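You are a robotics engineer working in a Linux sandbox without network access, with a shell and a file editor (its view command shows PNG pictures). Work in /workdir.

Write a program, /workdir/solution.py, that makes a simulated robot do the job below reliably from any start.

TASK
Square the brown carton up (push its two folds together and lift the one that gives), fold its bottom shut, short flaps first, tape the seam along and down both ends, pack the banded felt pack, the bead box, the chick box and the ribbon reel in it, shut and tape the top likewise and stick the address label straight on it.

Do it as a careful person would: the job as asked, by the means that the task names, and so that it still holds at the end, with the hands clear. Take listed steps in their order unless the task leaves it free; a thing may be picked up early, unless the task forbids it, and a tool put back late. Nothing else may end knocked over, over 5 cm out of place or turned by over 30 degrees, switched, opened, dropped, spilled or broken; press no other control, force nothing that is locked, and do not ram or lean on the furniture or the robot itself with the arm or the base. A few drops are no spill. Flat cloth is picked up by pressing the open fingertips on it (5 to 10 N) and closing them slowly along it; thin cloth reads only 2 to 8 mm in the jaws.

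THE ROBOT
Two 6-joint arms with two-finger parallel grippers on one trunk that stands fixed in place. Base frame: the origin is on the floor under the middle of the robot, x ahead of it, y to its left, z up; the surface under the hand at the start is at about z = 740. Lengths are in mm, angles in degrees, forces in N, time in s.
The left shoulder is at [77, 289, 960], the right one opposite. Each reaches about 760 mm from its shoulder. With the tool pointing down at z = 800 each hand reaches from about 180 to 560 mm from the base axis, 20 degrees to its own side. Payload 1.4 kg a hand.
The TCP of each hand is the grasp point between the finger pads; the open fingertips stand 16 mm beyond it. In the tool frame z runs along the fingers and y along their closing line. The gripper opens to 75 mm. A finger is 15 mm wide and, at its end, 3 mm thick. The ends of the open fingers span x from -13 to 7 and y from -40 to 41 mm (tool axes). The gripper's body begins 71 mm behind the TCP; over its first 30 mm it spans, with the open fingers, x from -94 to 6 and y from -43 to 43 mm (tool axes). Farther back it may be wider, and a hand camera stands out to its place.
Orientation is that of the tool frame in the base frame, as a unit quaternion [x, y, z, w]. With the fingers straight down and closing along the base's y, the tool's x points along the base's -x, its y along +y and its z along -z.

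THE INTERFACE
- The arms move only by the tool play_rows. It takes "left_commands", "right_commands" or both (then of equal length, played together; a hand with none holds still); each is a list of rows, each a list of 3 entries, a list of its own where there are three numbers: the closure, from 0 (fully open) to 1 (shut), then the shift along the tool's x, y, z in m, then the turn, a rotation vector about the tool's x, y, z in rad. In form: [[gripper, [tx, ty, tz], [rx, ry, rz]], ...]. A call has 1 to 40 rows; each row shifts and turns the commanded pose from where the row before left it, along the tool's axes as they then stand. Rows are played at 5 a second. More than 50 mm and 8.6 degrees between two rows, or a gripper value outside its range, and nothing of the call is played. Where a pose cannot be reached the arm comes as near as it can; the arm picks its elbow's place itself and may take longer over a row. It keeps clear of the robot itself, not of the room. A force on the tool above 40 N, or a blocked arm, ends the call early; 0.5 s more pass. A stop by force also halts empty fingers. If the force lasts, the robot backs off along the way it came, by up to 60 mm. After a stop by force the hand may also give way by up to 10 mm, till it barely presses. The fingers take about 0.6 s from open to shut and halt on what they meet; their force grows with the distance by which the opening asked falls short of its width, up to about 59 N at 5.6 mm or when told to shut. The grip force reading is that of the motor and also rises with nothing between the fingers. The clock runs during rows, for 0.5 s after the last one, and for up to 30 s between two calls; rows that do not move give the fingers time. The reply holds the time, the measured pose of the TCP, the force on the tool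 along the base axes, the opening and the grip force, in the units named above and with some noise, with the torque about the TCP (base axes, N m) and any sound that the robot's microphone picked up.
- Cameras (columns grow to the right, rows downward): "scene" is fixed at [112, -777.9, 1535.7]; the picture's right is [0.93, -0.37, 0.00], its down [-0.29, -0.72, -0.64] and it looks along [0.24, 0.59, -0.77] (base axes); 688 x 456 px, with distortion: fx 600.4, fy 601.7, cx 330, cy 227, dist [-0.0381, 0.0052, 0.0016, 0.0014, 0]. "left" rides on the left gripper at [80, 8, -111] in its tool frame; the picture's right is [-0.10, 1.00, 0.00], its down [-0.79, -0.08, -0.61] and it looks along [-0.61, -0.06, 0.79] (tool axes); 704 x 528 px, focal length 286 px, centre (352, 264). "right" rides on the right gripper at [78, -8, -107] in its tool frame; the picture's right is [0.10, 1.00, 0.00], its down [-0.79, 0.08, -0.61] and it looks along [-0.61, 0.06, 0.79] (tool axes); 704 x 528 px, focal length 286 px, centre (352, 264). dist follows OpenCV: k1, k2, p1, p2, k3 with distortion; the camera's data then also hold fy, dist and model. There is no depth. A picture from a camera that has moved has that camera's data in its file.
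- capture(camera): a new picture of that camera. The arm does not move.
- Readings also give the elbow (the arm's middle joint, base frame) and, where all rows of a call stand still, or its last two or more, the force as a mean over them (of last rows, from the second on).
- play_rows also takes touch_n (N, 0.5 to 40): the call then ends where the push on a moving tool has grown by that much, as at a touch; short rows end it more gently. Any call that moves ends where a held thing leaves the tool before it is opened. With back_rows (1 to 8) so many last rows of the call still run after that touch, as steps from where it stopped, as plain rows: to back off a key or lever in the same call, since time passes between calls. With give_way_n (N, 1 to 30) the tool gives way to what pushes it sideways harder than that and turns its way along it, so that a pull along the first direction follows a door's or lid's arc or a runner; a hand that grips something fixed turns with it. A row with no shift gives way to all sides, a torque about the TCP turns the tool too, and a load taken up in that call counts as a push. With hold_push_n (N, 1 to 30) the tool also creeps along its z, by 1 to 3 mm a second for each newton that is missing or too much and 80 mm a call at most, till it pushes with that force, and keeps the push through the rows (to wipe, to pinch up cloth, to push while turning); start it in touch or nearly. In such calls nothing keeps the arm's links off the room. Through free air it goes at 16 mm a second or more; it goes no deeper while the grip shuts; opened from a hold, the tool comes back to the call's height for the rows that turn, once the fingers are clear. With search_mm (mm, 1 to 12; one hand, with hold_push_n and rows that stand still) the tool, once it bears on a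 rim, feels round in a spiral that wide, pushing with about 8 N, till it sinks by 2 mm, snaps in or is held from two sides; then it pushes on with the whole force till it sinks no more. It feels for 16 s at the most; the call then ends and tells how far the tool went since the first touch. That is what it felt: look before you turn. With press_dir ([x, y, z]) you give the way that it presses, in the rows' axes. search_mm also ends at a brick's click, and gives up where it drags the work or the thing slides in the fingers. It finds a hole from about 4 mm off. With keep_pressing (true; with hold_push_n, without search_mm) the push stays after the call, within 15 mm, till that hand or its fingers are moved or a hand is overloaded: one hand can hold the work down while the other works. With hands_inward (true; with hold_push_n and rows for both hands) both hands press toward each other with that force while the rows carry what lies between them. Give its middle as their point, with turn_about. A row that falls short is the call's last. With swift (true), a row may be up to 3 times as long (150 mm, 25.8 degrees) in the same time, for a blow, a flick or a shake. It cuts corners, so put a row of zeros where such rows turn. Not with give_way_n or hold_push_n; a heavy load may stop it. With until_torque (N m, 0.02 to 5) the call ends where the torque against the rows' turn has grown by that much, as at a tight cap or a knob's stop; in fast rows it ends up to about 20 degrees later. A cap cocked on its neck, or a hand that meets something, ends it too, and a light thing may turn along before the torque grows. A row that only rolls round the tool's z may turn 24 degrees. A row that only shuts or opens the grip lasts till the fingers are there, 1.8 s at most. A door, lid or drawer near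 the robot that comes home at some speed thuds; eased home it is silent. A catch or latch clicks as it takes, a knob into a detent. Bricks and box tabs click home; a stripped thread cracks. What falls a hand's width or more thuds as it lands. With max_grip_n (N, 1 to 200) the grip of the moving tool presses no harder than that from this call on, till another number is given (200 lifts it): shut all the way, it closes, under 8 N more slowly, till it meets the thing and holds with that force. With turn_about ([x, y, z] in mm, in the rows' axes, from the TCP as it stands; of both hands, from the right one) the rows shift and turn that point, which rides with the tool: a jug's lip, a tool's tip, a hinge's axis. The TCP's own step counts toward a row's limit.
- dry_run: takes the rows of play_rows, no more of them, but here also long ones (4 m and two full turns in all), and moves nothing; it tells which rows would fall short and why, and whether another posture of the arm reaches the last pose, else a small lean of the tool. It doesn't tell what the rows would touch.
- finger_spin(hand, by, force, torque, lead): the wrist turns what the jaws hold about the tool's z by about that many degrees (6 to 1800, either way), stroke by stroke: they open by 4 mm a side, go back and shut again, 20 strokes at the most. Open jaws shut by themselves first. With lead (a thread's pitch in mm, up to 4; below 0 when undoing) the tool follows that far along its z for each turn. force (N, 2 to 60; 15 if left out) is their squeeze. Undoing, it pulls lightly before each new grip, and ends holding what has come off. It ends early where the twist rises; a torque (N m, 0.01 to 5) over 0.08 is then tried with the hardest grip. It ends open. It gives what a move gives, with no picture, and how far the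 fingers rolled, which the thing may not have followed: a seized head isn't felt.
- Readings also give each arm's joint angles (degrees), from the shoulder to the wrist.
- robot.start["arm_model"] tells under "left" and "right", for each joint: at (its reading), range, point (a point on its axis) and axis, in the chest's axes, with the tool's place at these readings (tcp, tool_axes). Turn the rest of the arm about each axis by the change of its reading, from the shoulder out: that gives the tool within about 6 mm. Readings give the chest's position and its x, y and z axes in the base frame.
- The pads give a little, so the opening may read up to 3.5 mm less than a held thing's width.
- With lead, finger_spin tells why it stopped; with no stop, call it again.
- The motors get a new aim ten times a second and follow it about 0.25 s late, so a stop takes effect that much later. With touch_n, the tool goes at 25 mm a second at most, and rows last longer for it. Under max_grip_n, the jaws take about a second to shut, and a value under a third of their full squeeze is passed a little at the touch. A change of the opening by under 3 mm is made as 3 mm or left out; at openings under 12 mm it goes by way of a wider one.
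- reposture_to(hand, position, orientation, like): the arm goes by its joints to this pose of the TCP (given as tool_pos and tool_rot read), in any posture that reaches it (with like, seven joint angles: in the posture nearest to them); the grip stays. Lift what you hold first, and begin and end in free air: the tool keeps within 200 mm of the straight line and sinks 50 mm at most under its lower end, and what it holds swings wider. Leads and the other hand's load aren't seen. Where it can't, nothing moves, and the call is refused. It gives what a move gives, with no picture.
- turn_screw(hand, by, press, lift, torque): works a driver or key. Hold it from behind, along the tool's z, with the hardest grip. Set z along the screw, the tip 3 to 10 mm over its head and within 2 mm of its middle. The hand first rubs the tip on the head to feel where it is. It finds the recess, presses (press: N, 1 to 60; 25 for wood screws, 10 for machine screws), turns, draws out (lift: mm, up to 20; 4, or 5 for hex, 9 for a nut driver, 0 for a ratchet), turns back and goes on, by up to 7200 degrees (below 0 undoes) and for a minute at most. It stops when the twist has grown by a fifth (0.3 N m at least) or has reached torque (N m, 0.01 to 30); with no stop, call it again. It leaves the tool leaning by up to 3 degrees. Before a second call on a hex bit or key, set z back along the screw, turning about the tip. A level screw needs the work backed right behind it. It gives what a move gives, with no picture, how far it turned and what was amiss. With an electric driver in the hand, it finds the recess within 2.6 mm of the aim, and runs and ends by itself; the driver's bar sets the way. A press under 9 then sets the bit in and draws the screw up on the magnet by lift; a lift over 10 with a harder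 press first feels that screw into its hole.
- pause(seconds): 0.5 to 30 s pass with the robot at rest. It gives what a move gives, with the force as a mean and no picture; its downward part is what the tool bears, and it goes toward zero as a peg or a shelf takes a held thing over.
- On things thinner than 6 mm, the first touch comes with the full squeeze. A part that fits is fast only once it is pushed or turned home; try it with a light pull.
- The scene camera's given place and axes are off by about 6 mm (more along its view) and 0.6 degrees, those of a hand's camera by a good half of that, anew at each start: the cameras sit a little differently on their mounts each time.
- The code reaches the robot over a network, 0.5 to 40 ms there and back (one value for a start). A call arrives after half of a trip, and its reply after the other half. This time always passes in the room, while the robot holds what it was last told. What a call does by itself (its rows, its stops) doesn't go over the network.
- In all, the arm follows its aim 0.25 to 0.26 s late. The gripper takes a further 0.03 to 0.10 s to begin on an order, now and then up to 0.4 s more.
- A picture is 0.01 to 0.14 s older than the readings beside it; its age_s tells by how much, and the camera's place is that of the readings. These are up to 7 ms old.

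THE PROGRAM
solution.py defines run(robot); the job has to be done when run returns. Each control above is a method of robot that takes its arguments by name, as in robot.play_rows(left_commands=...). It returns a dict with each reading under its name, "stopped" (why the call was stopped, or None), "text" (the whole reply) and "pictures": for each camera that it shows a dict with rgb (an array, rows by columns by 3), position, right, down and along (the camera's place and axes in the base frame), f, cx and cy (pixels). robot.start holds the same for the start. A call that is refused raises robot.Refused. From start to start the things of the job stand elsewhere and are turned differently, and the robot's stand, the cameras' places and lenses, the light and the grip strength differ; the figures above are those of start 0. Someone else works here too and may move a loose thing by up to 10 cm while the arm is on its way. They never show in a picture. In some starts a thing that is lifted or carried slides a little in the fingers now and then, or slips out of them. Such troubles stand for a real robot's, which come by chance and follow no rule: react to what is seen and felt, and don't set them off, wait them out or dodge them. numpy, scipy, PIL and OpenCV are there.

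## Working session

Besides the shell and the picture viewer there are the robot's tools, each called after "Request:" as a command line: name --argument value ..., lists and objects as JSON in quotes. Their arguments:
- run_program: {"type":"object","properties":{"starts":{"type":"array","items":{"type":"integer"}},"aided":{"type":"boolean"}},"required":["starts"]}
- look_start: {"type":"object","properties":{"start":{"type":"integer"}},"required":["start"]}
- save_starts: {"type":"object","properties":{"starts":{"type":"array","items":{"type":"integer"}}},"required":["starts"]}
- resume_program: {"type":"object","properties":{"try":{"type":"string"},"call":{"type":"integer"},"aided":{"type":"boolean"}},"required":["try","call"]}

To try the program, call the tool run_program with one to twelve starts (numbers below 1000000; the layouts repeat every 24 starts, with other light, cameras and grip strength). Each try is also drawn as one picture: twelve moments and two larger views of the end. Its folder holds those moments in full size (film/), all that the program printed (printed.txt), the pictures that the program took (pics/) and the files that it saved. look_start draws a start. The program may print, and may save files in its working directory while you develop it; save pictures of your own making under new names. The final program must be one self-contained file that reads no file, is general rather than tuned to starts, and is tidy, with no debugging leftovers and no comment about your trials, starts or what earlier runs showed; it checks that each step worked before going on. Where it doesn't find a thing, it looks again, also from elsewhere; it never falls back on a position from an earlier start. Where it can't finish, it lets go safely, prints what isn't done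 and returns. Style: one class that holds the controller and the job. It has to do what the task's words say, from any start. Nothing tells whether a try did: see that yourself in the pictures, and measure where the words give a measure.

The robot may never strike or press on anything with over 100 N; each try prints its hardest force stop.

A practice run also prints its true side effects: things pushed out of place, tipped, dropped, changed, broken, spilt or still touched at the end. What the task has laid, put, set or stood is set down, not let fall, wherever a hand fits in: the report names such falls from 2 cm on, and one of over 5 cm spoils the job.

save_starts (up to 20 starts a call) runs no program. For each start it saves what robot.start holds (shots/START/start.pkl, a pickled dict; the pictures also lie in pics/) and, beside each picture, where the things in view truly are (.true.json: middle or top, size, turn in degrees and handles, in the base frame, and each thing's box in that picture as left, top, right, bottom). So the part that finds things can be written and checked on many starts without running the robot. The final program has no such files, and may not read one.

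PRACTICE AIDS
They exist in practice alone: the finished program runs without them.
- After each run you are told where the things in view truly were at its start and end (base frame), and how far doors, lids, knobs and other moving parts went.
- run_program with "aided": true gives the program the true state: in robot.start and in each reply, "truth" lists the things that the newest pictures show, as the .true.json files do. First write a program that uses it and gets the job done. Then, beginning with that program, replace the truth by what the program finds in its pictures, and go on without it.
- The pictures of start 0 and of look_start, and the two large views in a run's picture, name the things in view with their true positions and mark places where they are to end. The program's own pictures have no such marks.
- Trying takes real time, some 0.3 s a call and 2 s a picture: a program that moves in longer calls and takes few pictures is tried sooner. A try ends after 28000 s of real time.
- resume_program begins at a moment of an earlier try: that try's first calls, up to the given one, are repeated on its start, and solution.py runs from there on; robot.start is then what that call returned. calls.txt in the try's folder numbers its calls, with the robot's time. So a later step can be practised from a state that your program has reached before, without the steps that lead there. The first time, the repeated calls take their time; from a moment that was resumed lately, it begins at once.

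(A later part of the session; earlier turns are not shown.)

```bash
cd /workdir && sed -n 250,318p src/30_control.py; cat src/10_geometry.py src/20_carton.py src/25_gun.py src/27_goods.py
```

```text
    def travel(self, goals, openings=None, blocks=None, mm=40.0, deg=7.5):
        """Take one arm or both through free air to new joint angles."""
        blocks = blocks or self.surroundings()
        openings = {hand: (openings or {}).get(hand, self.opening[hand]) for hand in goals}
        widest = {hand: max(openings[hand], self.opening[hand]) for hand in goals}
        for order in (list(goals), list(goals)[::-1])[:len(goals)]:
            places, ways = {hand: self.angles(hand) for hand in SIDE}, {}
            for hand in order:
                ways[hand] = self.route(hand, goals[hand], places[OTHER[hand]], blocks, widest[hand])
                places[hand] = goals[hand]
            if all(way is not None for way in ways.values()):
                break
        else:
            raise Trouble("there is no free way for the arms")
        moves = [{hand: way} for hand, way in ways.items()]
        if len(ways) == 2:
            both = [blend(np.vstack([self.aim[hand], ways[hand]]), np.linspace(0, len(ways[hand]), 40)) for hand in SIDE]
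            if self.arms_gap("left", *both, widest["left"], widest["right"]).min() > ARMS_APART:
                moves = [ways]
        for move in moves:
            if not self.play(move, openings, mm, deg):
                raise Trouble("an arm was stopped on its way")

    def park(self, *hands):
        goals = {hand: PARKED for hand in hands if np.abs(self.aim[hand] - PARKED).max() > 2}
        if goals:
            self.travel(goals)

    def arrive(self, ways, blocks=None):
        """Travel to the first knots of planned ways and learn how far the arms sag there."""
        self.travel({hand: way["q"][0] + self.sag[hand] for hand, way in ways.items()},
                    {hand: way["opening"] for hand, way in ways.items()}, blocks)
        for hand in ways:
            self.sag[hand] += 0.7 * (self.aim[hand] - self.angles(hand) - self.sag[hand])

    def best_hand(self, planner):
        """The cheaper of the two hands' ways."""
        ways = {hand: planner(hand) for hand in SIDE}
        hand = min(SIDE, key=lambda hand: ways[hand]["cost"] if ways[hand] else np.inf)
        return {hand: ways[hand]}

    def begin(self, name, planner):
        ways = planner()
        if not all(ways.values()):
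            raise Trouble(f"the hands find no way to the {name}")
        self.park(*[hand for hand in SIDE if hand not in ways and not self.holding[hand]])
        self.arrive(ways)
        return ways

    def approach(self, name, planner):
        """Go to the start of ways to a thing and look at it from there; tells the ways for where it is then."""
        ways = self.begin(name, planner)
        for _ in range(4):
            before = self.corners(name)
            if not self.glance(name, ways):
                self.locate(name)
            elif name == "carton":
                return ways
            ways = self.begin(name, planner)
            if np.linalg.norm(self.corners(name) - before, axis=1).max() < 15:
                return ways
        raise Trouble(f"the {name} doesn't stay put")

    def settle(self, hand, q, mm=12.0, deg=4.0):
        """Go to joint angles and make up once for how far the arm falls short of them."""
        for _ in range(2):
            self.play({hand: [q + self.sag[hand]]}, mm=mm, deg=deg)
            self.sag[hand] = self.sag[hand] + 0.8 * (q - self.angles(hand))
"""Square up a flat carton, tape its bottom, pack it, tape its top and label it.

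Lengths are in mm, angles in degrees and forces in N, all in the base frame.
"""
import re
from contextlib import suppress
from itertools import chain

import cv2
import numpy as np
from scipy.spatial.transform import Rotation

X, Y, Z = np.eye(3)
TABLE = 740.0
SIDE = {"left": 1, "right": -1}
OTHER = {"left": "right", "right": "left"}

# The arms: link lengths, joint ranges and joint stiffness (N m per rad).
UPPER_ARM, FOREARM, ELBOW_BEND, WRIST = 264.0, 252.2, 13.76, 73.9
WRIST_TO_TCP = np.array([44.0, 0.0, 166.4])
LOWEST = np.array([-148.0, -88.0, 31.0, -88.0, 2.0, -118.0])
HIGHEST = np.array([173.0, 118.0, 175.0, 88.0, 178.0, 118.0])
STIFFNESS = np.array([80.0, 80.0, 80.0, 10.0, 10.0, 10.0])
FLEX = np.array([(0, 0.75, 0, 0, 0, 0), (0, 0.45, 0.95, 0, 0, 0), (0, 0.14, 0.3, 0.5, 0, 0), (0, 0, 0, 0, -0.45, 0),
                 (0, -0.7, -0.1, 0, 0, 0)])
PARKED = np.array([-20.0, -10.0, 100.0, 60.0, 90.0, 0.0])
STROKE = 75.0
ARMS_APART = 30.0

# The hand as balls: a finger in rows of (z, x from, x to, radius), the rest as (x, y, z, radius).
FINGER_ROWS = ((14, -6, 5, 2), (4, -17, 3, 3.5), (-8, -27, 2, 5), (-22, -38, 0, 7), (-37, -56, -3, 10),
               (-56, -81, -6, 13.5))
HAND_BALLS = ([(x, y, -90, 22) for x in (-74, -44, -14) for y in (-25, 25)]
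              + [(-44, 0, z, 33) for z in (-120, -145, -166)]
              + [(x, 0, -119, 10) for x in (5, 25, 45, 62)] + [(88, 0, -119, 24)])

# The carton: half the distances between its creases, its card and its flaps.
HALF_LENGTH, HALF_WIDTH, HALF_HEIGHT, SHORT_CREASE = 110.0, 75.0, 48.0, 44.9
CARD, FLAP = 3.5, 76.0


class Trouble(Exception):
    """A step of the job can't be done."""


def vec(*values):
    return np.array(values, float)


def unit(v):
    v = np.asarray(v, float)
    return v / np.linalg.norm(v, axis=-1, keepdims=True)


def sin(deg):
    return np.sin(np.radians(deg))


def cos(deg):
    return np.cos(np.radians(deg))


def arctan(y, x):
    return np.degrees(np.arctan2(y, x))


def times(amount, direction):
    """Amounts of any shape, each along a direction."""
    return np.asarray(amount, float)[..., None] * direction


def apply(matrix, v):
    return (matrix @ np.asarray(v, float)[..., None])[..., 0]


def turn(axis, deg):
    """Rotation matrices about an axis; both arguments broadcast."""
    cross = np.cross(np.eye(3), unit(axis)[..., None, :])
    deg = np.asarray(deg, float)[..., None, None]
    return np.eye(3) + sin(deg) * cross + (1 - cos(deg)) * (cross @ cross)


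def frame(z, x):
    """Axes, as columns, with the given z and an x as near as may be to the given one."""
    z, x = np.broadcast_arrays(unit(z), np.asarray(x, float))
    x = unit(x - z * (x * z).sum(-1, keepdims=True))
    return np.stack([x, np.cross(z, x), z], -1)


def heading(deg):
    return times(cos(deg), X) + times(sin(deg), Y)


def angle_between(a, b):
    return np.degrees(np.arccos(np.clip(((a * b).sum((-1, -2)) - 1) / 2, -1, 1)))


def combinations(*choices):
    """Every combination of the choices."""
    return [a.ravel() for a in np.meshgrid(*[np.asarray(c, float) for c in choices], indexing="ij")]


def blend(knots, at):
    """Rows on the polygon through the knots, at fractional knot numbers."""
    knots = np.asarray(knots, float)
    low = np.clip(np.floor(at).astype(int), 0, max(len(knots) - 2, 0))
    share = (at - low).reshape(-1, *[1] * (knots.ndim - 1))
    return knots[low] * (1 - share) + knots[np.minimum(low + 1, len(knots) - 1)] * share


def forward(hand, q):
    """The TCP, the tool's axes, the arm's joints and the wrist link's axes, as the motors reckon them."""
    side = SIDE[hand]
    q = np.moveaxis(np.asarray(q, float), -1, 0)
    swing = turn(Z, -side * q[0])
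    points = [vec(60, 300 * side, 960) + 20 * swing[..., 0]]
    for length, lean in ((UPPER_ARM, q[1]), (FOREARM, q[1] + q[2] - ELBOW_BEND), (WRIST, q[1] + q[2] + q[3])):
        points.append(points[-1] + length * (times(sin(lean), swing[..., 0]) + times(cos(lean), Z)))
    link = swing @ turn(Y, q[1] + q[2] + q[3])
    axes = link @ turn(X, side * (90 - q[4])) @ turn(Z, -side * q[5])
    return points[-1] + axes @ WRIST_TO_TCP, axes, points, link


def inverse(hand, position, axes):
    """The joint angles for a pose of the TCP; out of reach, the elbow is straight."""
    side = SIDE[hand]
    wrist = position - axes @ WRIST_TO_TCP - vec(60, 300 * side, 960)
    swing = arctan(wrist[..., 1], wrist[..., 0])
    local = turn(Z, -swing) @ axes
    pitch = (arctan(local[..., 0, 2], local[..., 2, 2]) + 60) % 360 - 60
    yaw = np.degrees(np.arcsin(np.clip(-local[..., 1, 2], -1, 1)))
    rest = turn(X, -yaw) @ turn(Y, -pitch) @ local
    out = np.hypot(wrist[..., 0], wrist[..., 1]) - 20 - WRIST * sin(pitch)
    up = wrist[..., 2] - WRIST * cos(pitch)
    span = np.hypot(out, up)
    bend = np.degrees(np.arccos(np.clip((span ** 2 - UPPER_ARM ** 2 - FOREARM ** 2) / (2 * UPPER_ARM * FOREARM), -1, 1)))
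    lean = arctan(out, up) - arctan(FOREARM * sin(bend), UPPER_ARM + FOREARM * cos(bend))
    q = [-side * swing, lean, bend + ELBOW_BEND, pitch - lean - bend - ELBOW_BEND, 90 - side * yaw,
         -side * arctan(rest[..., 1, 0], rest[..., 0, 0])]
    return np.stack(q, -1)


def offsets(q, error):
    """By how much the links stand off the readings of their joints, through an arm's errors and its weight."""
    q = np.asarray(q, float)
    leans = np.cumsum(q[..., 1:4], -1) - ELBOW_BEND * Y
    return error[:6] + np.concatenate([sin(leans), cos(leans[..., 2:]) * cos(q[..., 4:5]), np.ones_like(q[..., :1])], -1) @ FLEX


def margin(q):
    """How far the joints are from the ends of their ranges."""
    return np.minimum(q - LOWEST, HIGHEST - q).min(-1)


def attitudes(step=13, most=105):
    """Tool axes spread evenly over all that point down or lean by up to the given angle."""
    ways = [times(sin(tilt), heading(np.linspace(0, 360, 1 + int(360 * sin(tilt) / step), endpoint=False))) - cos(tilt) * Z
            for tilt in np.arange(0, most, step)]
    upright = frame(np.vstack(ways), vec(0.01, 0.003, 1))
    return (upright[:, None] @ turn(Z, np.arange(0, 360, 15))).reshape(-1, 3, 3)


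def hand_balls(opening):
    """Balls (x, y, z, radius) that fill the hand, in tool axes."""
    fingers = [(x, side * (opening / 2 + r), z, r) for z, first, last, r in FINGER_ROWS for side in (1, -1)
               for x in np.linspace(first, last, 2 + int((last - first) / (1.5 * r + 9)))]
    return np.array(fingers + HAND_BALLS, float)


def block_gaps(centres, blocks):
    """The distance of each point from the nearest block; a block is (centre, axes, half size)."""
    middle, axes, half = (np.array(part, np.float32) for part in zip(*blocks))
    columns = axes.transpose(1, 2, 0).reshape(3, -1)
    local = centres.astype(np.float32) @ columns - np.einsum("mi,mij->jm", middle, axes).ravel()
    beyond = np.abs(local).reshape(*local.shape[:-1], 3, len(half)) - half.T
    outside = np.sqrt((np.maximum(beyond, 0) ** 2).sum(-2))
    return (outside + np.minimum(beyond.max(-2), 0)).min(-1)


def ball_gaps(balls, others):
    """The least distance between two sets of balls, each (centres, radii)."""
    (a, radii), (b, other_radii) = balls, others
    squares = (a * a).sum(-1)[..., :, None] + (b * b).sum(-1)[..., None, :] - 2 * a @ np.swapaxes(b, -1, -2)
    return (np.sqrt(np.maximum(squares, 0)) - radii[:, None] - other_radii).min((-1, -2))



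TIP = vec(-0.5, 0, 16)
ATTITUDES = attitudes()
OUTSIDE = vec(HALF_LENGTH + CARD, HALF_WIDTH + CARD, HALF_HEIGHT)
GAUGE_LEAN = 24.0
GAUGE = {hand: fold / sin(GAUGE_LEAN) - 6 for hand, fold in (("left", 4.0), ("right", 9.2))}
GAUGE_TIP = {hand: vec(-3, -SIDE[hand] * (GAUGE[hand] / 2 + 3), 16) for hand in SIDE}
CROSSWISE = OUTSIDE[[1, 0, 2]]
OPEN, SHUT = (0, 0, 0, 0), (90, 90, 90, 90)
SLIDE, FLAT_PLACE, WORK, WORK_AZIMUTH, PACKING = 65.0, vec(400, -130, -90), vec(420, -105), 140.0, vec(410, -265, 170)
DRAG_ARMS = [vec(x, y, 0) for x, y in ((160, 0), (155, 95), (155, -95), (85, 100), (85, -100))]
FLAPS = {"right": (0, 1), "left": (0, -1), "far": (1, 1), "near": (1, -1)}


def upright(centre, axes):
    """The pose of a standing carton, with z up and x along its seam to the right."""
    return centre, frame(Z, axes[:, 0] * np.sign(axes[:, 0] @ (X - Y)))


def crease(box, name):
    """The middle of an upper flap's crease, the way out of its wall and its half length."""
    (centre, axes), (axis, sign) = box, FLAPS[name]
    out = sign * axes[:, axis]
    return (centre + out * (OUTSIDE[axis] - CARD / 2) + Z * (SHORT_CREASE, HALF_HEIGHT)[axis], out,
            (HALF_WIDTH, HALF_LENGTH)[axis])


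def on_flap(box, name, deg, radius, along=0.0, off=CARD / 2):
    """A point on the outside of an upper flap that is folded in by an angle, and the flap's normal."""
    middle, out, _ = crease(box, name)
    normal = cos(deg) * out + sin(deg) * Z
    return middle + radius * (cos(deg) * Z - sin(deg) * out) + off * normal + along * np.cross(Z, out), normal


def open_carton(box, folds):
    """Blocks for the walls of a standing carton and for those upper flaps whose angles are given."""
    blocks = []
    for name in FLAPS:
        middle, out, half = crease(box, name)
        blocks.append((vec(*middle[:2], (middle[2] + TABLE) / 2), frame(Z, out), vec(CARD / 2, half, (middle[2] - TABLE) / 2)))
        if name in folds:
            point, normal = on_flap(box, name, folds[name], FLAP / 2, off=0)
            blocks.append((point, frame(unit(point - middle), normal), vec(CARD / 2, half, FLAP / 2)))
    return blocks


def whole_carton(box, ends, size=OUTSIDE):
    """One block round a carton whose flaps stand out by so much at its two ends."""
    (centre, axes), (below, above) = box, ends
    return centre + axes[:, 2] * (above - below) / 2, axes, size + Z * (above + below) / 2


def tube(box, hinge, ends, size):
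    """Blocks for a carton whose flaps stand out at its ends, without the flap at the hinge."""
    (centre, axes), out = box, -(HALF_HEIGHT + FLAP / 2) * Z
    flaps = [(out + side * (size[0] - CARD / 2) * X, vec(CARD / 2, size[1], FLAP / 2)) for side in (1, -1)]
    flaps += [(out - hinge[1] * Y, vec(size[0], CARD / 2, FLAP / 2))]
    return [(centre + axes @ middle, axes, half) for middle, half in flaps] + [whole_carton(box, (0, ends[1]), size)]


def lowest_point(block):
    return block[0][2] - np.abs(block[1][2]) @ block[2]


def press_knot(point, normal, force, blocks, axes=ATTITUDES):
    """A knot at which the shut fingertips push on a face; they hold best with their ends or narrow sides."""
    local = apply(np.swapaxes(axes, -1, -2), normal)
    dislike = (1 + local[..., 2]) / 2 + 4 * np.maximum(np.abs(local[..., 1]) - 0.3, 0)
    return dict(place=point + times(np.abs(local) @ vec(7.5, 3, 0), normal), axes=axes, force=-force * normal,
                blocks=blocks, dislike=np.where(local[..., 2] > 0.15, np.inf, dislike))


def hook_knot(box, name, deg, radius, force, blocks, opening, along=0.0, rise=0.0):
    """A knot at which the jaws straddle a flap's edge and the outer finger's pad pushes the flap."""
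    point, normal = on_flap(box, name, deg, radius, along)
    out = crease(box, name)[1]
    tilt, lean, swivel, side = combinations(range(-40, 51, 8), range(-60, 61, 10), (-20, -10, 0, 10, 20), (1, -1))
    across = np.cross(Z, out)
    fingers = times(cos(lean), -times(cos(tilt), Z) - times(sin(tilt), out)) + times(sin(lean), across)
    axes = frame(fingers, times(side, across)) @ turn(Z, swivel)
    inward = axes[:, :, 1] * -np.sign(axes[:, :, 1] @ out)[:, None]
    local = apply(np.swapaxes(axes, 1, 2), normal)
    place = point + rise * Z + inward * opening / 2 + times(7.5 * np.abs(local[:, 0]), normal)
    slant = tilt + max(deg, 0)
    dislike = (swivel / 20) ** 2 + (lean / 60) ** 2 + (np.maximum(slant - 100, 0) / 25) ** 2
    return dict(place=place, axes=axes, force=-force * normal, blocks=blocks,
                dislike=np.where((slant >= 0) & (slant < 145), dislike, np.inf))


def fold_knot(box, name, deg, radius, force, blocks):
    """A knot at which the shut fingertips push a flap from above, where the arm is stiffest."""
    axes = ATTITUDES[ATTITUDES[:, 2, 2] < -cos(55)]
    knot = press_knot(*on_flap(box, name, deg, radius), force, blocks, axes)
    return {**knot, "dislike": 5 * (1 + axes[:, 2, 2])}


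def pinch_knot(box, name, inward, depth, force, blocks):
    """A knot at which the jaws straddle an end wall and its folded flap, off the middle, where the hand has room."""
    middle, out, _ = crease(box, name)
    tilts = (0,) if depth >= 0 else (-16, -8, 0, 8, 16)
    tilt, lean, side, along = combinations(tilts, (-16, -8, 0, 8, 16), (1, -1), (5, 15, 25, 35))
    across = times(side, np.cross(Z, out))
    fingers = times(sin(lean), across) + times(sin(tilt), out) - times(cos(lean) * cos(tilt), Z)
    return dict(place=middle - inward * out - depth * Z + times(along, across), force=-force * Z, blocks=blocks,
                axes=frame(fingers, across), dislike=(np.abs(lean) + np.abs(tilt)) / 20)


def standing(place, azimuth, height):
    """The pose of a carton that stands with its z down and its x to the right at this azimuth."""
    along = -heading(azimuth)
    return vec(*place, TABLE + height), np.column_stack([along, np.cross(-Z, along), -Z])


def lying(place, azimuth, size=OUTSIDE):
    """The pose of a carton on its side, with its z away from the robot."""
    along = -heading(azimuth)
    return vec(*place, TABLE + size[1]), np.column_stack([along, -Z, np.cross(Z, along)])


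# The tape gun, in axes that start at its roller: x to its nose, y to the side of its roll, z up as it lies.
ROLLER, GUN_HEIGHT, GUN_WEIGHT = 12.0, 29.0, 3.3
ROLL, GUN_MASS = vec(-102, 58, 0), vec(-120, 60, -10)
GUN_BALLS = np.array([(0, 0, z, ROLLER) for z in (-14, 0, 14)]
                     + [(ROLL[0] + 39 * cos(a), ROLL[1] + 39 * sin(a), z, 14) for a in range(0, 360, 30) for z in (-12, 12)]
                     + [(x, 32, 0, 16) for x in (-175, -210, -245, -280)]
                     + [(x, y, -26, 3) for x, y in ((-25, 0), (-55, 3), (-90, 5), (-125, 12), (-160, 15), (-25, 25), (-160, 70))])
TAPING_GRIP = vec(-178, 32, -7), frame(vec(sin(15), 0, -cos(15)), X)
TURNING_GRIP = vec(-235, 32, -2), frame(vec(sin(10), 0, -cos(10)), -X)


def gun_blocks(gun):
    origin, axes = gun
    return {**{f"gun roll {number}": block for number, block in enumerate(disc(origin + axes @ ROLL, 53, GUN_HEIGHT))},
            "gun nose": (origin + axes @ vec(-72, 22, 0), axes, vec(86, 36, GUN_HEIGHT)),
            "gun handle": (origin + axes @ vec(-228, 32, 0), axes, vec(68, 10, 16))}


def lying_gun(place):
    return vec(*place[:2], TABLE + GUN_HEIGHT), turn(Z, place[2])


def rolling(tilt):
    """The axes of the gun as it rolls along x; at no tilt its nose points down."""
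    nose, side = vec(sin(tilt), 0, -cos(tilt)), vec(-cos(tilt), 0, -sin(tilt))
    return np.column_stack([nose, side, np.cross(nose, side)])


def hold_knot(box, height, force, blocks):
    """A knot at which the open fingertips press both long flaps down."""
    centre, axes = box
    tilt, side, swivel = combinations(range(-50, 51, 10), (1, -1), (-20, 0, 20))
    tool = turn(Z, swivel) @ frame(times(sin(tilt), axes[:, 0]) - times(cos(tilt), Z), times(side, axes[:, 0]))
    return dict(place=centre + times(HALF_HEIGHT + CARD / 2 + height + 7.5 * np.abs(tool[:, 2, 0]), Z), axes=tool,
                force=-force * Z, blocks=blocks, dislike=(tilt / 40) ** 2 + (swivel / 20) ** 2)


# The goods: half their sizes, and for each its side of the carton, how far out it lies and what it lies on.
GOODS = {"felt pack": vec(55.5, 26.5, 13), "bead box": vec(35, 22.5, 14), "chick box": vec(42.5, 20, 17.5),
         "ribbon reel": vec(27, 27, 12)}
STOWAGE = {"felt pack": (1, 31, None), "bead box": (1, 35, "felt pack"), "chick box": (-1, 37, None),
           "ribbon reel": (-1, 33, "chick box")}
FLOOR, MOST_LEAN, STORE = 7.0, 52, vec(370, 130)
DOWN = frame(-Z, X)


def filled(half):
    """Balls (x, y, z, radius) that fill a flat block."""
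    reach = half[:2] - half[2]
    x, y = combinations(np.linspace(-reach[0], reach[0], 4), (-reach[1], reach[1]))
    return np.column_stack([x, y, 0 * x, 0 * x + half[2]])


def spins(half):
    """The turns after which a thing lies as before."""
    return np.arange(0, 360, 15 if half[0] == half[1] else 180)
```

```bash
cd /workdir && cat src/38_room.py src/40_square.py src/50_turn.py src/60_fold.py
```

```text
    # ------------------------------------------------------------------ making room

    def ashore(self, block):
        """How far a level block stays from the table's edge; beyond it, zero."""
        cells = np.round((spots(block) - MAP[0, 0])[:, :2] / MAP_STEP).astype(int)
        return self.inland[tuple(np.clip(cells, 0, vec(*self.inland.shape).astype(int) - 1).T)].min()

    def gap(self, names, zones):
        """How far some things stay from some zones."""
        return min(block_gaps(spots(block), zones).min() for name in names for block in bulk(name, self.places[name]).values())

    def work_zones(self, work):
        """Where the opened carton stands while it is shut, is turned over, and stands while it is packed."""
        return [patch((*work, WORK_AZIMUTH), -135, 135, 100), patch((*work, 0), -125, 115, 95), patch(PACKING, -125, 125, 95)]

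    def flat_zones(self, goal):
        """Where the flat carton and the fingers go as it is drawn to a place, squared there and taken to be shut."""
        start, squared = self.places["flat carton"], vec(*goal[:2] + SLIDE * heading(goal[2])[:2], goal[2])
        return ([patch(between(start, goal, share), -110, 260, 124) for share in np.linspace(0.1, 1, 6)] + [patch(goal, -145, 290, 25)]
                + [patch(place, -115, 115, 120) for place in np.linspace(squared, (*self.work, WORK_AZIMUTH - 180), 4)[:3]])

    def choose_work(self):
        """The place at which both hands can shut the carton and at which it has the most room."""

        def dislike(work):
            zones = self.work_zones(work)
            return (np.linalg.norm((work - WORK) / vec(15, 30)) ** 2 + np.maximum(25 - self.gap(["feeder"], zones), 0) / 3
                    + (self.ashore(patch((*work, WORK_AZIMUTH), -100, 100, 65)) == 0) * (450 - work[0]) / 5
                    + sum(self.gap([name], zones) < 0 for name in GOODS))

        self.work = min(WORK + np.column_stack(combinations((-10, 0, 10), range(-45, 31, 15))), key=dislike)

    def awkwardness(self, goal):
        """How ill a place suits the squaring: for the arms' reach, the table's edge and the things that are in the way."""
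        steps = [(2, 0, 0, 14, 0), (2, 18, 1, 0, 0), (30, 6, 0, 0, 0), (80, 4, 0, 0, 0), (105, 4, 0, 0, SLIDE)]
        ways, zones = self.squaring(on_table(goal), steps, dict.fromkeys(SIDE, 0)), self.flat_zones(goal)
        fixed = self.surroundings("table", "carton", *GOODS)
        shortfalls = [(16 - margin(way["aims"]).min()) / 5 for way in ways.values()]
        shortfalls += [(20 - self.clearance(hand, way["q"], fixed, way["opening"]).min()) / 8 for hand, way in ways.items()]
        shortfalls += [(15 - self.gap(["feeder", "gun"], zones)) / 6, (15 - self.gap(["feeder"], [patch(goal, SLIDE - 195, 0, 124)])) / 6,
                       (370 - goal[0]) / 15, 3 * (self.ashore(patch(goal, -125, 270, 70)) == 0)]
        return (np.maximum(shortfalls, 0) ** 2).sum()

    def squaring_place(self):
        """The flat carton's own place if that will do, else the best one near it."""
        place = self.places["flat carton"]
        best = min(np.column_stack(combinations(range(350, 451, 20), range(-240, -89, 25), (-96, -90))),
                   key=lambda goal: self.awkwardness(goal) + np.linalg.norm(goal - place) / 100 + np.linalg.norm(goal - FLAT_PLACE) / 70
                   + 0.7 * sum(self.gap([name], self.flat_zones(goal)) < 10 for name in GOODS))
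        return place if self.awkwardness(place) < self.awkwardness(best) + 2.5 else best

    def free_places(self, name, zones, near):
        """Places for a thing that lie clear of the zones and of the other things, the roomiest and nearest first."""
        others = [footprint(block) for block in self.surroundings("table", name)]
        x, y, azimuth = combinations(np.arange(200, 620, 15), np.arange(-110, 380, 15), range(-90, 90, 30))
        points = np.column_stack([x, y, 0 * x + TABLE])[:, None] + spots((0 * Z, np.eye(3), GOODS[name])) @ np.swapaxes(turn(Z, azimuth), 1, 2)
        room = block_gaps(points, others).min(1)
        free = block_gaps(points, others + zones).min(1) > 20
        dislike = np.maximum(55 - room, 0) / 8 + np.hypot(x - near[0], y - near[1]) / 60
        for index in np.flatnonzero(free)[np.argsort(dislike[free])]:
            place = vec(x[index], y[index], azimuth[index])
            if self.ashore(bulk(name, place)[name]) > 14:
                yield place

    def tidy(self, zones):
        for name in sorted(GOODS, key=lambda name: self.places[name][1]):
            if self.gap([name], zones) < 8:
                self.move_thing(name, self.free_places(name, zones, STORE))

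    def plan_drag(self, goal):
        """Ways on which both hands press on the flat carton, far apart, and draw it toward a place."""
        start = self.places["flat carton"]
        most = 45 / max(abs(goal[2] - start[2]), 45)
        steps = ((0, 50, 0), (0, 4, 0), (0, 0, 7), (0.33, 0, 7), (0.67, 0, 7), (1, 0, 7), (1, 4, 0), (1, 50, 0))
        poses = [on_table(between(start, goal, share * most)) for share, _, _ in steps]
        tools, blocks, choices = ATTITUDES[ATTITUDES[:, 2, 2] < -cos(30)], self.surroundings("carton", "table"), []
        for arm in DRAG_ARMS:
            arm = arm * np.sign((poses[3][1] @ arm)[1])
            with suppress(Trouble):
                choices.append(self.plan_both("draw the carton", {hand: dict(point=TIP, opening=0, touching=True, knots=[
                    press_knot(origin + axes @ (vec(HALF_WIDTH, 0, 7 + height) + SIDE[hand] * arm), Z, force, blocks, tools)
                    for (origin, axes), (_, height, force) in zip(poses, steps)]) for hand in SIDE}))
                choices[-1]["left"]["cost"] += (200 - np.linalg.norm(arm)) / 4
        return min(choices, key=lambda ways: sum(way["cost"] for way in ways.values()), default={"left": None})

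    def make_room(self):
        """Move the goods that are in the way, and draw the flat carton to where the hands can square it."""
        self.choose_work()
        for _ in range(6):
            goal = self.squaring_place()
            self.tidy(self.work_zones(self.work) + self.flat_zones(goal))
            start = self.places["flat carton"]
            if goal is start:
                return
            self.follow(self.approach("flat carton", lambda: self.plan_drag(goal)), range(1, 8))
            self.note("flat carton", between(start, goal, 45 / max(abs(goal[2] - start[2]), 45)))
            self.locate("flat carton")
        raise Trouble("the flat carton doesn't come to where it has room")

    # ------------------------------------------------------------------ squaring the carton

    def squaring(self, flat, steps, heights):
        """Ways on which the fingertips push the two folds together while the right one follows its fold up.

        The hands lean, with the jaws so far open that one fingertip stands on the table while the other is level with
        the fold. A step holds the wall's angle, the push, the right hand's lift, a gap to the folds and a slide.
        """
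        origin, (along, away, _) = flat[0], flat[1].T
        deg, push, lift, gap, slide = np.array(steps, float).T
        low = origin + times(slide - HALF_LENGTH, along) + CARD * Z
        high = low + times(2 * HALF_LENGTH + 2 * HALF_WIDTH * cos(deg), along) + times(2 * HALF_WIDTH * sin(deg), Z)
        diagonal, risen, slope = unit(high - low), np.clip((deg - 20) / 70, 0, 1.3), np.tan(np.radians(GAUGE_LEAN))
        climb = np.clip(deg - 55, 0, 20)
        plans = {"left": (low + times(climb * cos(deg) - gap, along) + times(climb * sin(deg), Z),
                          times(slope + 0.8 * risen, along) + times(0.15 * risen, away),
                          times(push * (diagonal @ along), along) - times(3 * (gap <= 0) * (deg < 50), Z)),
                 "right": (high + times(gap, along), times(0.45 * risen, away) - slope * along,
                           times(lift, Z) - times(push, diagonal))}
        ways = {}
        for hand, (place, lean, force) in plans.items():
            q = self.solve(hand, place + times(heights[hand], Z), frame(lean - Z, -away), GAUGE_TIP[hand])
            ways[hand] = dict(q=q, aims=self.loaded(hand, q, force, GAUGE_TIP[hand]), opening=GAUGE[hand])
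        return ways

    def open_up(self):
        """Push the folds together, lift the right one past the square and slide the carton to where it has room."""
        ways = self.approach("flat carton", lambda: self.squaring(
            on_table(self.places["flat carton"]), [(2, 0, 0, 14, 0)] * 3, dict.fromkeys(SIDE, vec(55, 20, -11))))
        flat = on_table(self.places["flat carton"])
        self.follow(ways, [1, 2], mm=6)
        heights = {hand: self.pose(hand, point=GAUGE_TIP[hand])[0][2] - self.pose(hand, ways[hand]["q"][2], GAUGE_TIP[hand])[0][2] - 11
                   for hand in SIDE}
        steps = [(deg, push, lift, 0, 0) for deg, push, lift in (
            (2, 0, -3), (2, 3, -3), (2, 6, -2), (2, 12, 0), (2, 18, 1), (5, 18, 1), (9, 18, 1), (13, 14, 1), (20, 9, 0),
            (30, 6, 0), (45, 4, 0), (60, 4, 0))]
        steps += [(deg, 4, 0, 0, share * SLIDE) for deg, share in ((70, 0), (80, 0), (88, 0.5), (96, 1), (105, 1))]
        self.follow(self.squaring(flat, steps, heights), range(len(steps)), deg=2.5)
        return flat[0] + SLIDE * flat[1][:, 0], flat[1]

    def overbend(self, flat):
        """The right fingertip bends the walls far past the square, so that they spring back to it."""
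        origin, (along, away, _) = flat[0], flat[1].T
        self.lift_off("left", 70 * Z - 90 * along)
        self.park("left")
        deg = vec(112, 120, 127, 133, 137, 128, 120, 112, 104, 96, 88)
        radius = 2 * HALF_WIDTH + np.where(np.arange(11) > 4, 1.2 * np.maximum(125 - deg, 0), 0)
        place = origin + times(HALF_LENGTH + radius * cos(deg), along) + times(CARD + radius * sin(deg), Z)
        q = self.solve("right", place, self.pose("right")[1], GAUGE_TIP["right"])
        force = times(np.where(np.arange(11) > 4, np.clip((deg - 105) / 12, 0, 3), 4), -Z)
        ways = {"right": dict(q=q, aims=self.loaded("right", q, force, GAUGE_TIP["right"]))}
        self.track(ways, [0, 1, 2, 3, 4, 4], gain=0.5, most=7, mm=12)
        self.call("pause", seconds=20)
        self.follow(ways, range(5, 11), mm=18)
        self.lift_off("right", 30 * Z + 60 * along)

    def square(self):
        flat = self.open_up()
        self.overbend(flat)
        self.expect(lying(flat[0][:2], self.places["flat carton"][2] + 180), OPEN, OPEN)
        self.locate("carton")

    # ------------------------------------------------------------------ turning the carton

    def flight(self, start, goal, roll, ends, size):
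        """Poses (share of the way, centre, axes) in which the carton goes clear of the table, rolling about its x."""
        (centre, axes), (end_centre, end_axes) = start, goal
        swing = Rotation.from_matrix(end_axes @ (axes @ turn(X, roll)).T).as_rotvec()
        path = [(share, centre + (end_centre - centre) * share,
                 Rotation.from_rotvec(swing * share).as_matrix() @ axes @ turn(X, roll * share))
                for share in np.linspace(0, 1, 3 + int(abs(roll) / 18))]
        lifts = [TABLE + 20 - lowest_point(whole_carton(box, ends, size)) for _, *box in path]
        return [(share, c + Z * lift, a) for lift, (share, c, a) in zip(lifts, path)]

    def plan_stand(self, hand, start, goal, ends, size, bend=28.0):
        """A way on which one hand takes the lying carton by its upper near flap and stands it up.

        The hand comes from above, so the jaws first bend the flap up; the carton follows as it is lifted.
        """
        centre, axes = start
        hinge = vec(0, CARD / 2 - size[1], -HALF_HEIGHT)
        tilted = axes @ turn(X, -bend)
        taken = centre + axes @ hinge - tilted @ hinge, tilted
        slant, side, along = combinations(range(-72, 73, 6), (1, -1), (-30, -15, 0, 15, 30))
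        fingers = times(cos(slant), Z) + times(sin(slant), X)
        grip = frame(fingers, times(side, np.cross(Y, fingers)))
        point = hinge - (FLAP - 12) * Z + times(along, X)
        steps = ([(taken[0] + rise * Z, tilted, back, start) for rise, back in ((-18, 60), (-16, -12), (6, -12))]
                 + [(c, a, 0, (c, a)) for _, c, a in self.flight(taken, goal, bend - 90, ends, size)]
                 + [(goal[0] - 3 * Z, goal[1], 0, goal), (*goal, 50, goal)])
        knots = [dict(place=c + apply(a, point - back * fingers), axes=a @ grip, dislike=np.abs(along) / 60,
                      blocks=self.surroundings("carton") + tube(box, hinge, ends, size)) for c, a, back, box in steps]
        return self.plan(hand, knots, 0 * Z, 64, PARKED, rigid=True)

    def stand_up(self, goal, ends, size):
        """Stand the lying carton up; its poses go with the size, which tells whether it lies lengthwise or crosswise."""
        twist = turn(Z, -90 * (size is CROSSWISE))
        ways = self.approach("carton", lambda: self.best_hand(
            lambda hand: self.plan_stand(hand, (self.box[0], self.box[1] @ twist), goal, ends, size)))
        (hand, way), = ways.items()
        last = len(way["q"]) - 1
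        self.follow(ways, [1, 2])
        if not 0.8 < self.jaws(hand, 0) < 8:
            raise Trouble("the fingers missed the flap")
        self.holding[hand] = True
        self.follow(ways, range(3, last), mm=12, deg=4)
        self.holding[hand] = False
        self.jaws(hand, 30)
        self.follow(ways, [last], mm=12)
        self.expect(upright(goal[0], goal[1] @ twist.T), OPEN, self.bends[1:5])
        self.locate("carton")

    def plan_lay(self, start, goal, squeeze=8.0):
        """Ways on which the fingertips lift the carton by its long walls and set it down on its right end.

        They hold it left of its middle, so it turns by its own weight. They hold only with their ends, so the
        fingers have to point nearly straight at the walls.
        """
        ends, spot = (FLAP, 2), vec(0, -55, -5)
        steps = ([(*start, gap, force, 0) for gap, force in ((18, 0), (3, 0), (0, squeeze))]
                 + [(*pose, 0, squeeze, 0.5) for _, *pose in self.flight(start, goal, -90, ends, CROSSWISE)]
                 + [(goal[0] - 2 * Z, goal[1], 0, squeeze, 0)] + [(*goal, gap, 0, 0) for gap in (3, 28)])
        knots = {hand: [] for hand in SIDE}
        for centre, axes, gap, force, weight in steps:
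            blocks = self.surroundings("carton") + [whole_carton((centre, axes), (FLAP, 40), CROSSWISE + 40 * Y)]
            for hand in SIDE:
                out = -SIDE[hand] * axes[:, 0]
                knot = press_knot(centre + out * (CROSSWISE[0] + gap) + axes @ spot, out, force, blocks,
                                  ATTITUDES[ATTITUDES[:, :, 2] @ out < -cos(36)])
                knots[hand].append({**knot, "force": knot["force"] + weight * Z, "dislike": 8 * knot["dislike"]})
        return self.plan_both("turn the carton", {hand: dict(knots=knots[hand], point=TIP, opening=0, touching=True) for hand in SIDE})

    def lay_down(self):
        """Both hands give the standing carton a quarter turn on to its right end."""
        goal = lying(self.box[0][:2] + 40 * X[:2], 80, CROSSWISE)
        ways = self.approach("carton", lambda: self.plan_lay((self.box[0], self.box[1] @ turn(Z, -90)), goal))
        self.follow(ways, range(1, len(ways["left"]["q"])), mm=8, deg=3.5)
        self.expect((goal[0], goal[1] @ turn(Z, 90)), SHUT, OPEN)
        self.locate("carton")

    # ------------------------------------------------------------------ folding the flaps

    def approach_flaps(self, what, knots, opening, touching=True):
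        """Bring both hands to the start of ways whose knots a function gives for each of them."""
        return self.approach("carton", lambda: self.plan_both(what, {
            hand: dict(knots=knots(hand), point=TIP, opening=opening, touching=touching) for hand in SIDE}))

    def see_flaps(self, upper):
        self.expect(self.box, upper, self.bends[5:], self.bends[0])
        self.locate("carton")

    def fold_short(self):
        """Both hands hook the short flaps and draw them in against each other, so that the carton stays put.

        A skew carton is pushed near its sharp corners, which squares it as the flaps go in.
        """
        steps = ((-12, 0, 45), (-12, 0, 0), (0, 1, 0), (12, 2, 0), (28, 4, 0), (45, 4.5, 0), (62, 4.5, 0),
                 (80, 4.5, 0), (94, 4.5, 0), (70, 1, 0), (42, 0, 0), (38, 0, 30))

        def knots(hand):
            blocks = self.surroundings("carton") + open_carton(self.box, {"far": -3, "near": -3})
            return [hook_knot(self.box, hand, deg, 55, force, blocks, 30, 0.9 * self.bends[0], rise) for deg, force, rise in steps]

        ways = self.approach_flaps("fold the short flaps", knots, 30)
        self.track(ways, range(1, 9), gain=0.5, most=9)
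        self.call("pause", seconds=2)
        self.follow(ways, range(9, len(steps)), mm=15)
        self.see_flaps((48, 48, 0, 0))

    def crease_short(self):
        """Each hand pinches a short flap far down toward its wall, so that it stays level when it springs back."""
        wide, narrow = 66, 26
        steps = ((-52, 0), (-25, 0.5), (0, 3), (14, 4.5), (26, 4.5), (40, 4.5))

        def knots(hand):
            blocks = self.surroundings("carton") + open_carton(self.box, {"far": 0, "near": 0})[2:]
            return [pinch_knot(self.box, hand, (narrow - CARD) / 2, *step, blocks) for step in steps]

        ways = self.approach_flaps("crease the short flaps", knots, wide, touching=False)
        trim = self.track(ways, range(1, 5))
        trim = self.track(ways, [5, 5], trim, opening=narrow)
        self.call("pause", seconds=22)
        self.track(ways, [4], trim, opening=wide)
        self.follow(ways, [2, 1, 0], mm=15)
        self.see_flaps((90, 90, 0, 0))

    def fold_long(self):
        """Both hands push the long flaps down together and hold them till they have taken a set."""
        steps = ((-22, 58, 0), (-6, 58, 0), (5, 58, 2), (13, 59, 4), (21, 60, 5), (30, 61, 5), (40, 61, 5),
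                 (50, 60, 5), (62, 57, 5), (75, 54, 5.5), (88, 50, 6), (62, 57, 0), (35, 61, 0), (10, 70, 0))

        def knots(hand):
            return [fold_knot(self.box, {"left": "far", "right": "near"}[hand], deg, radius, force, self.surroundings("carton")
                              + open_carton(self.box, dict(zip(FLAPS, (90, 90, max(deg, 0), max(deg, 0)))))) for deg, radius, force in steps]

        ways = self.approach_flaps("fold the long flaps", knots, 0)
        self.track(ways, range(1, 11))
        self.call("pause", seconds=15)
        self.follow(ways, range(11, len(steps)), mm=15)
        self.see_flaps((90, 90, 47, 47))
```

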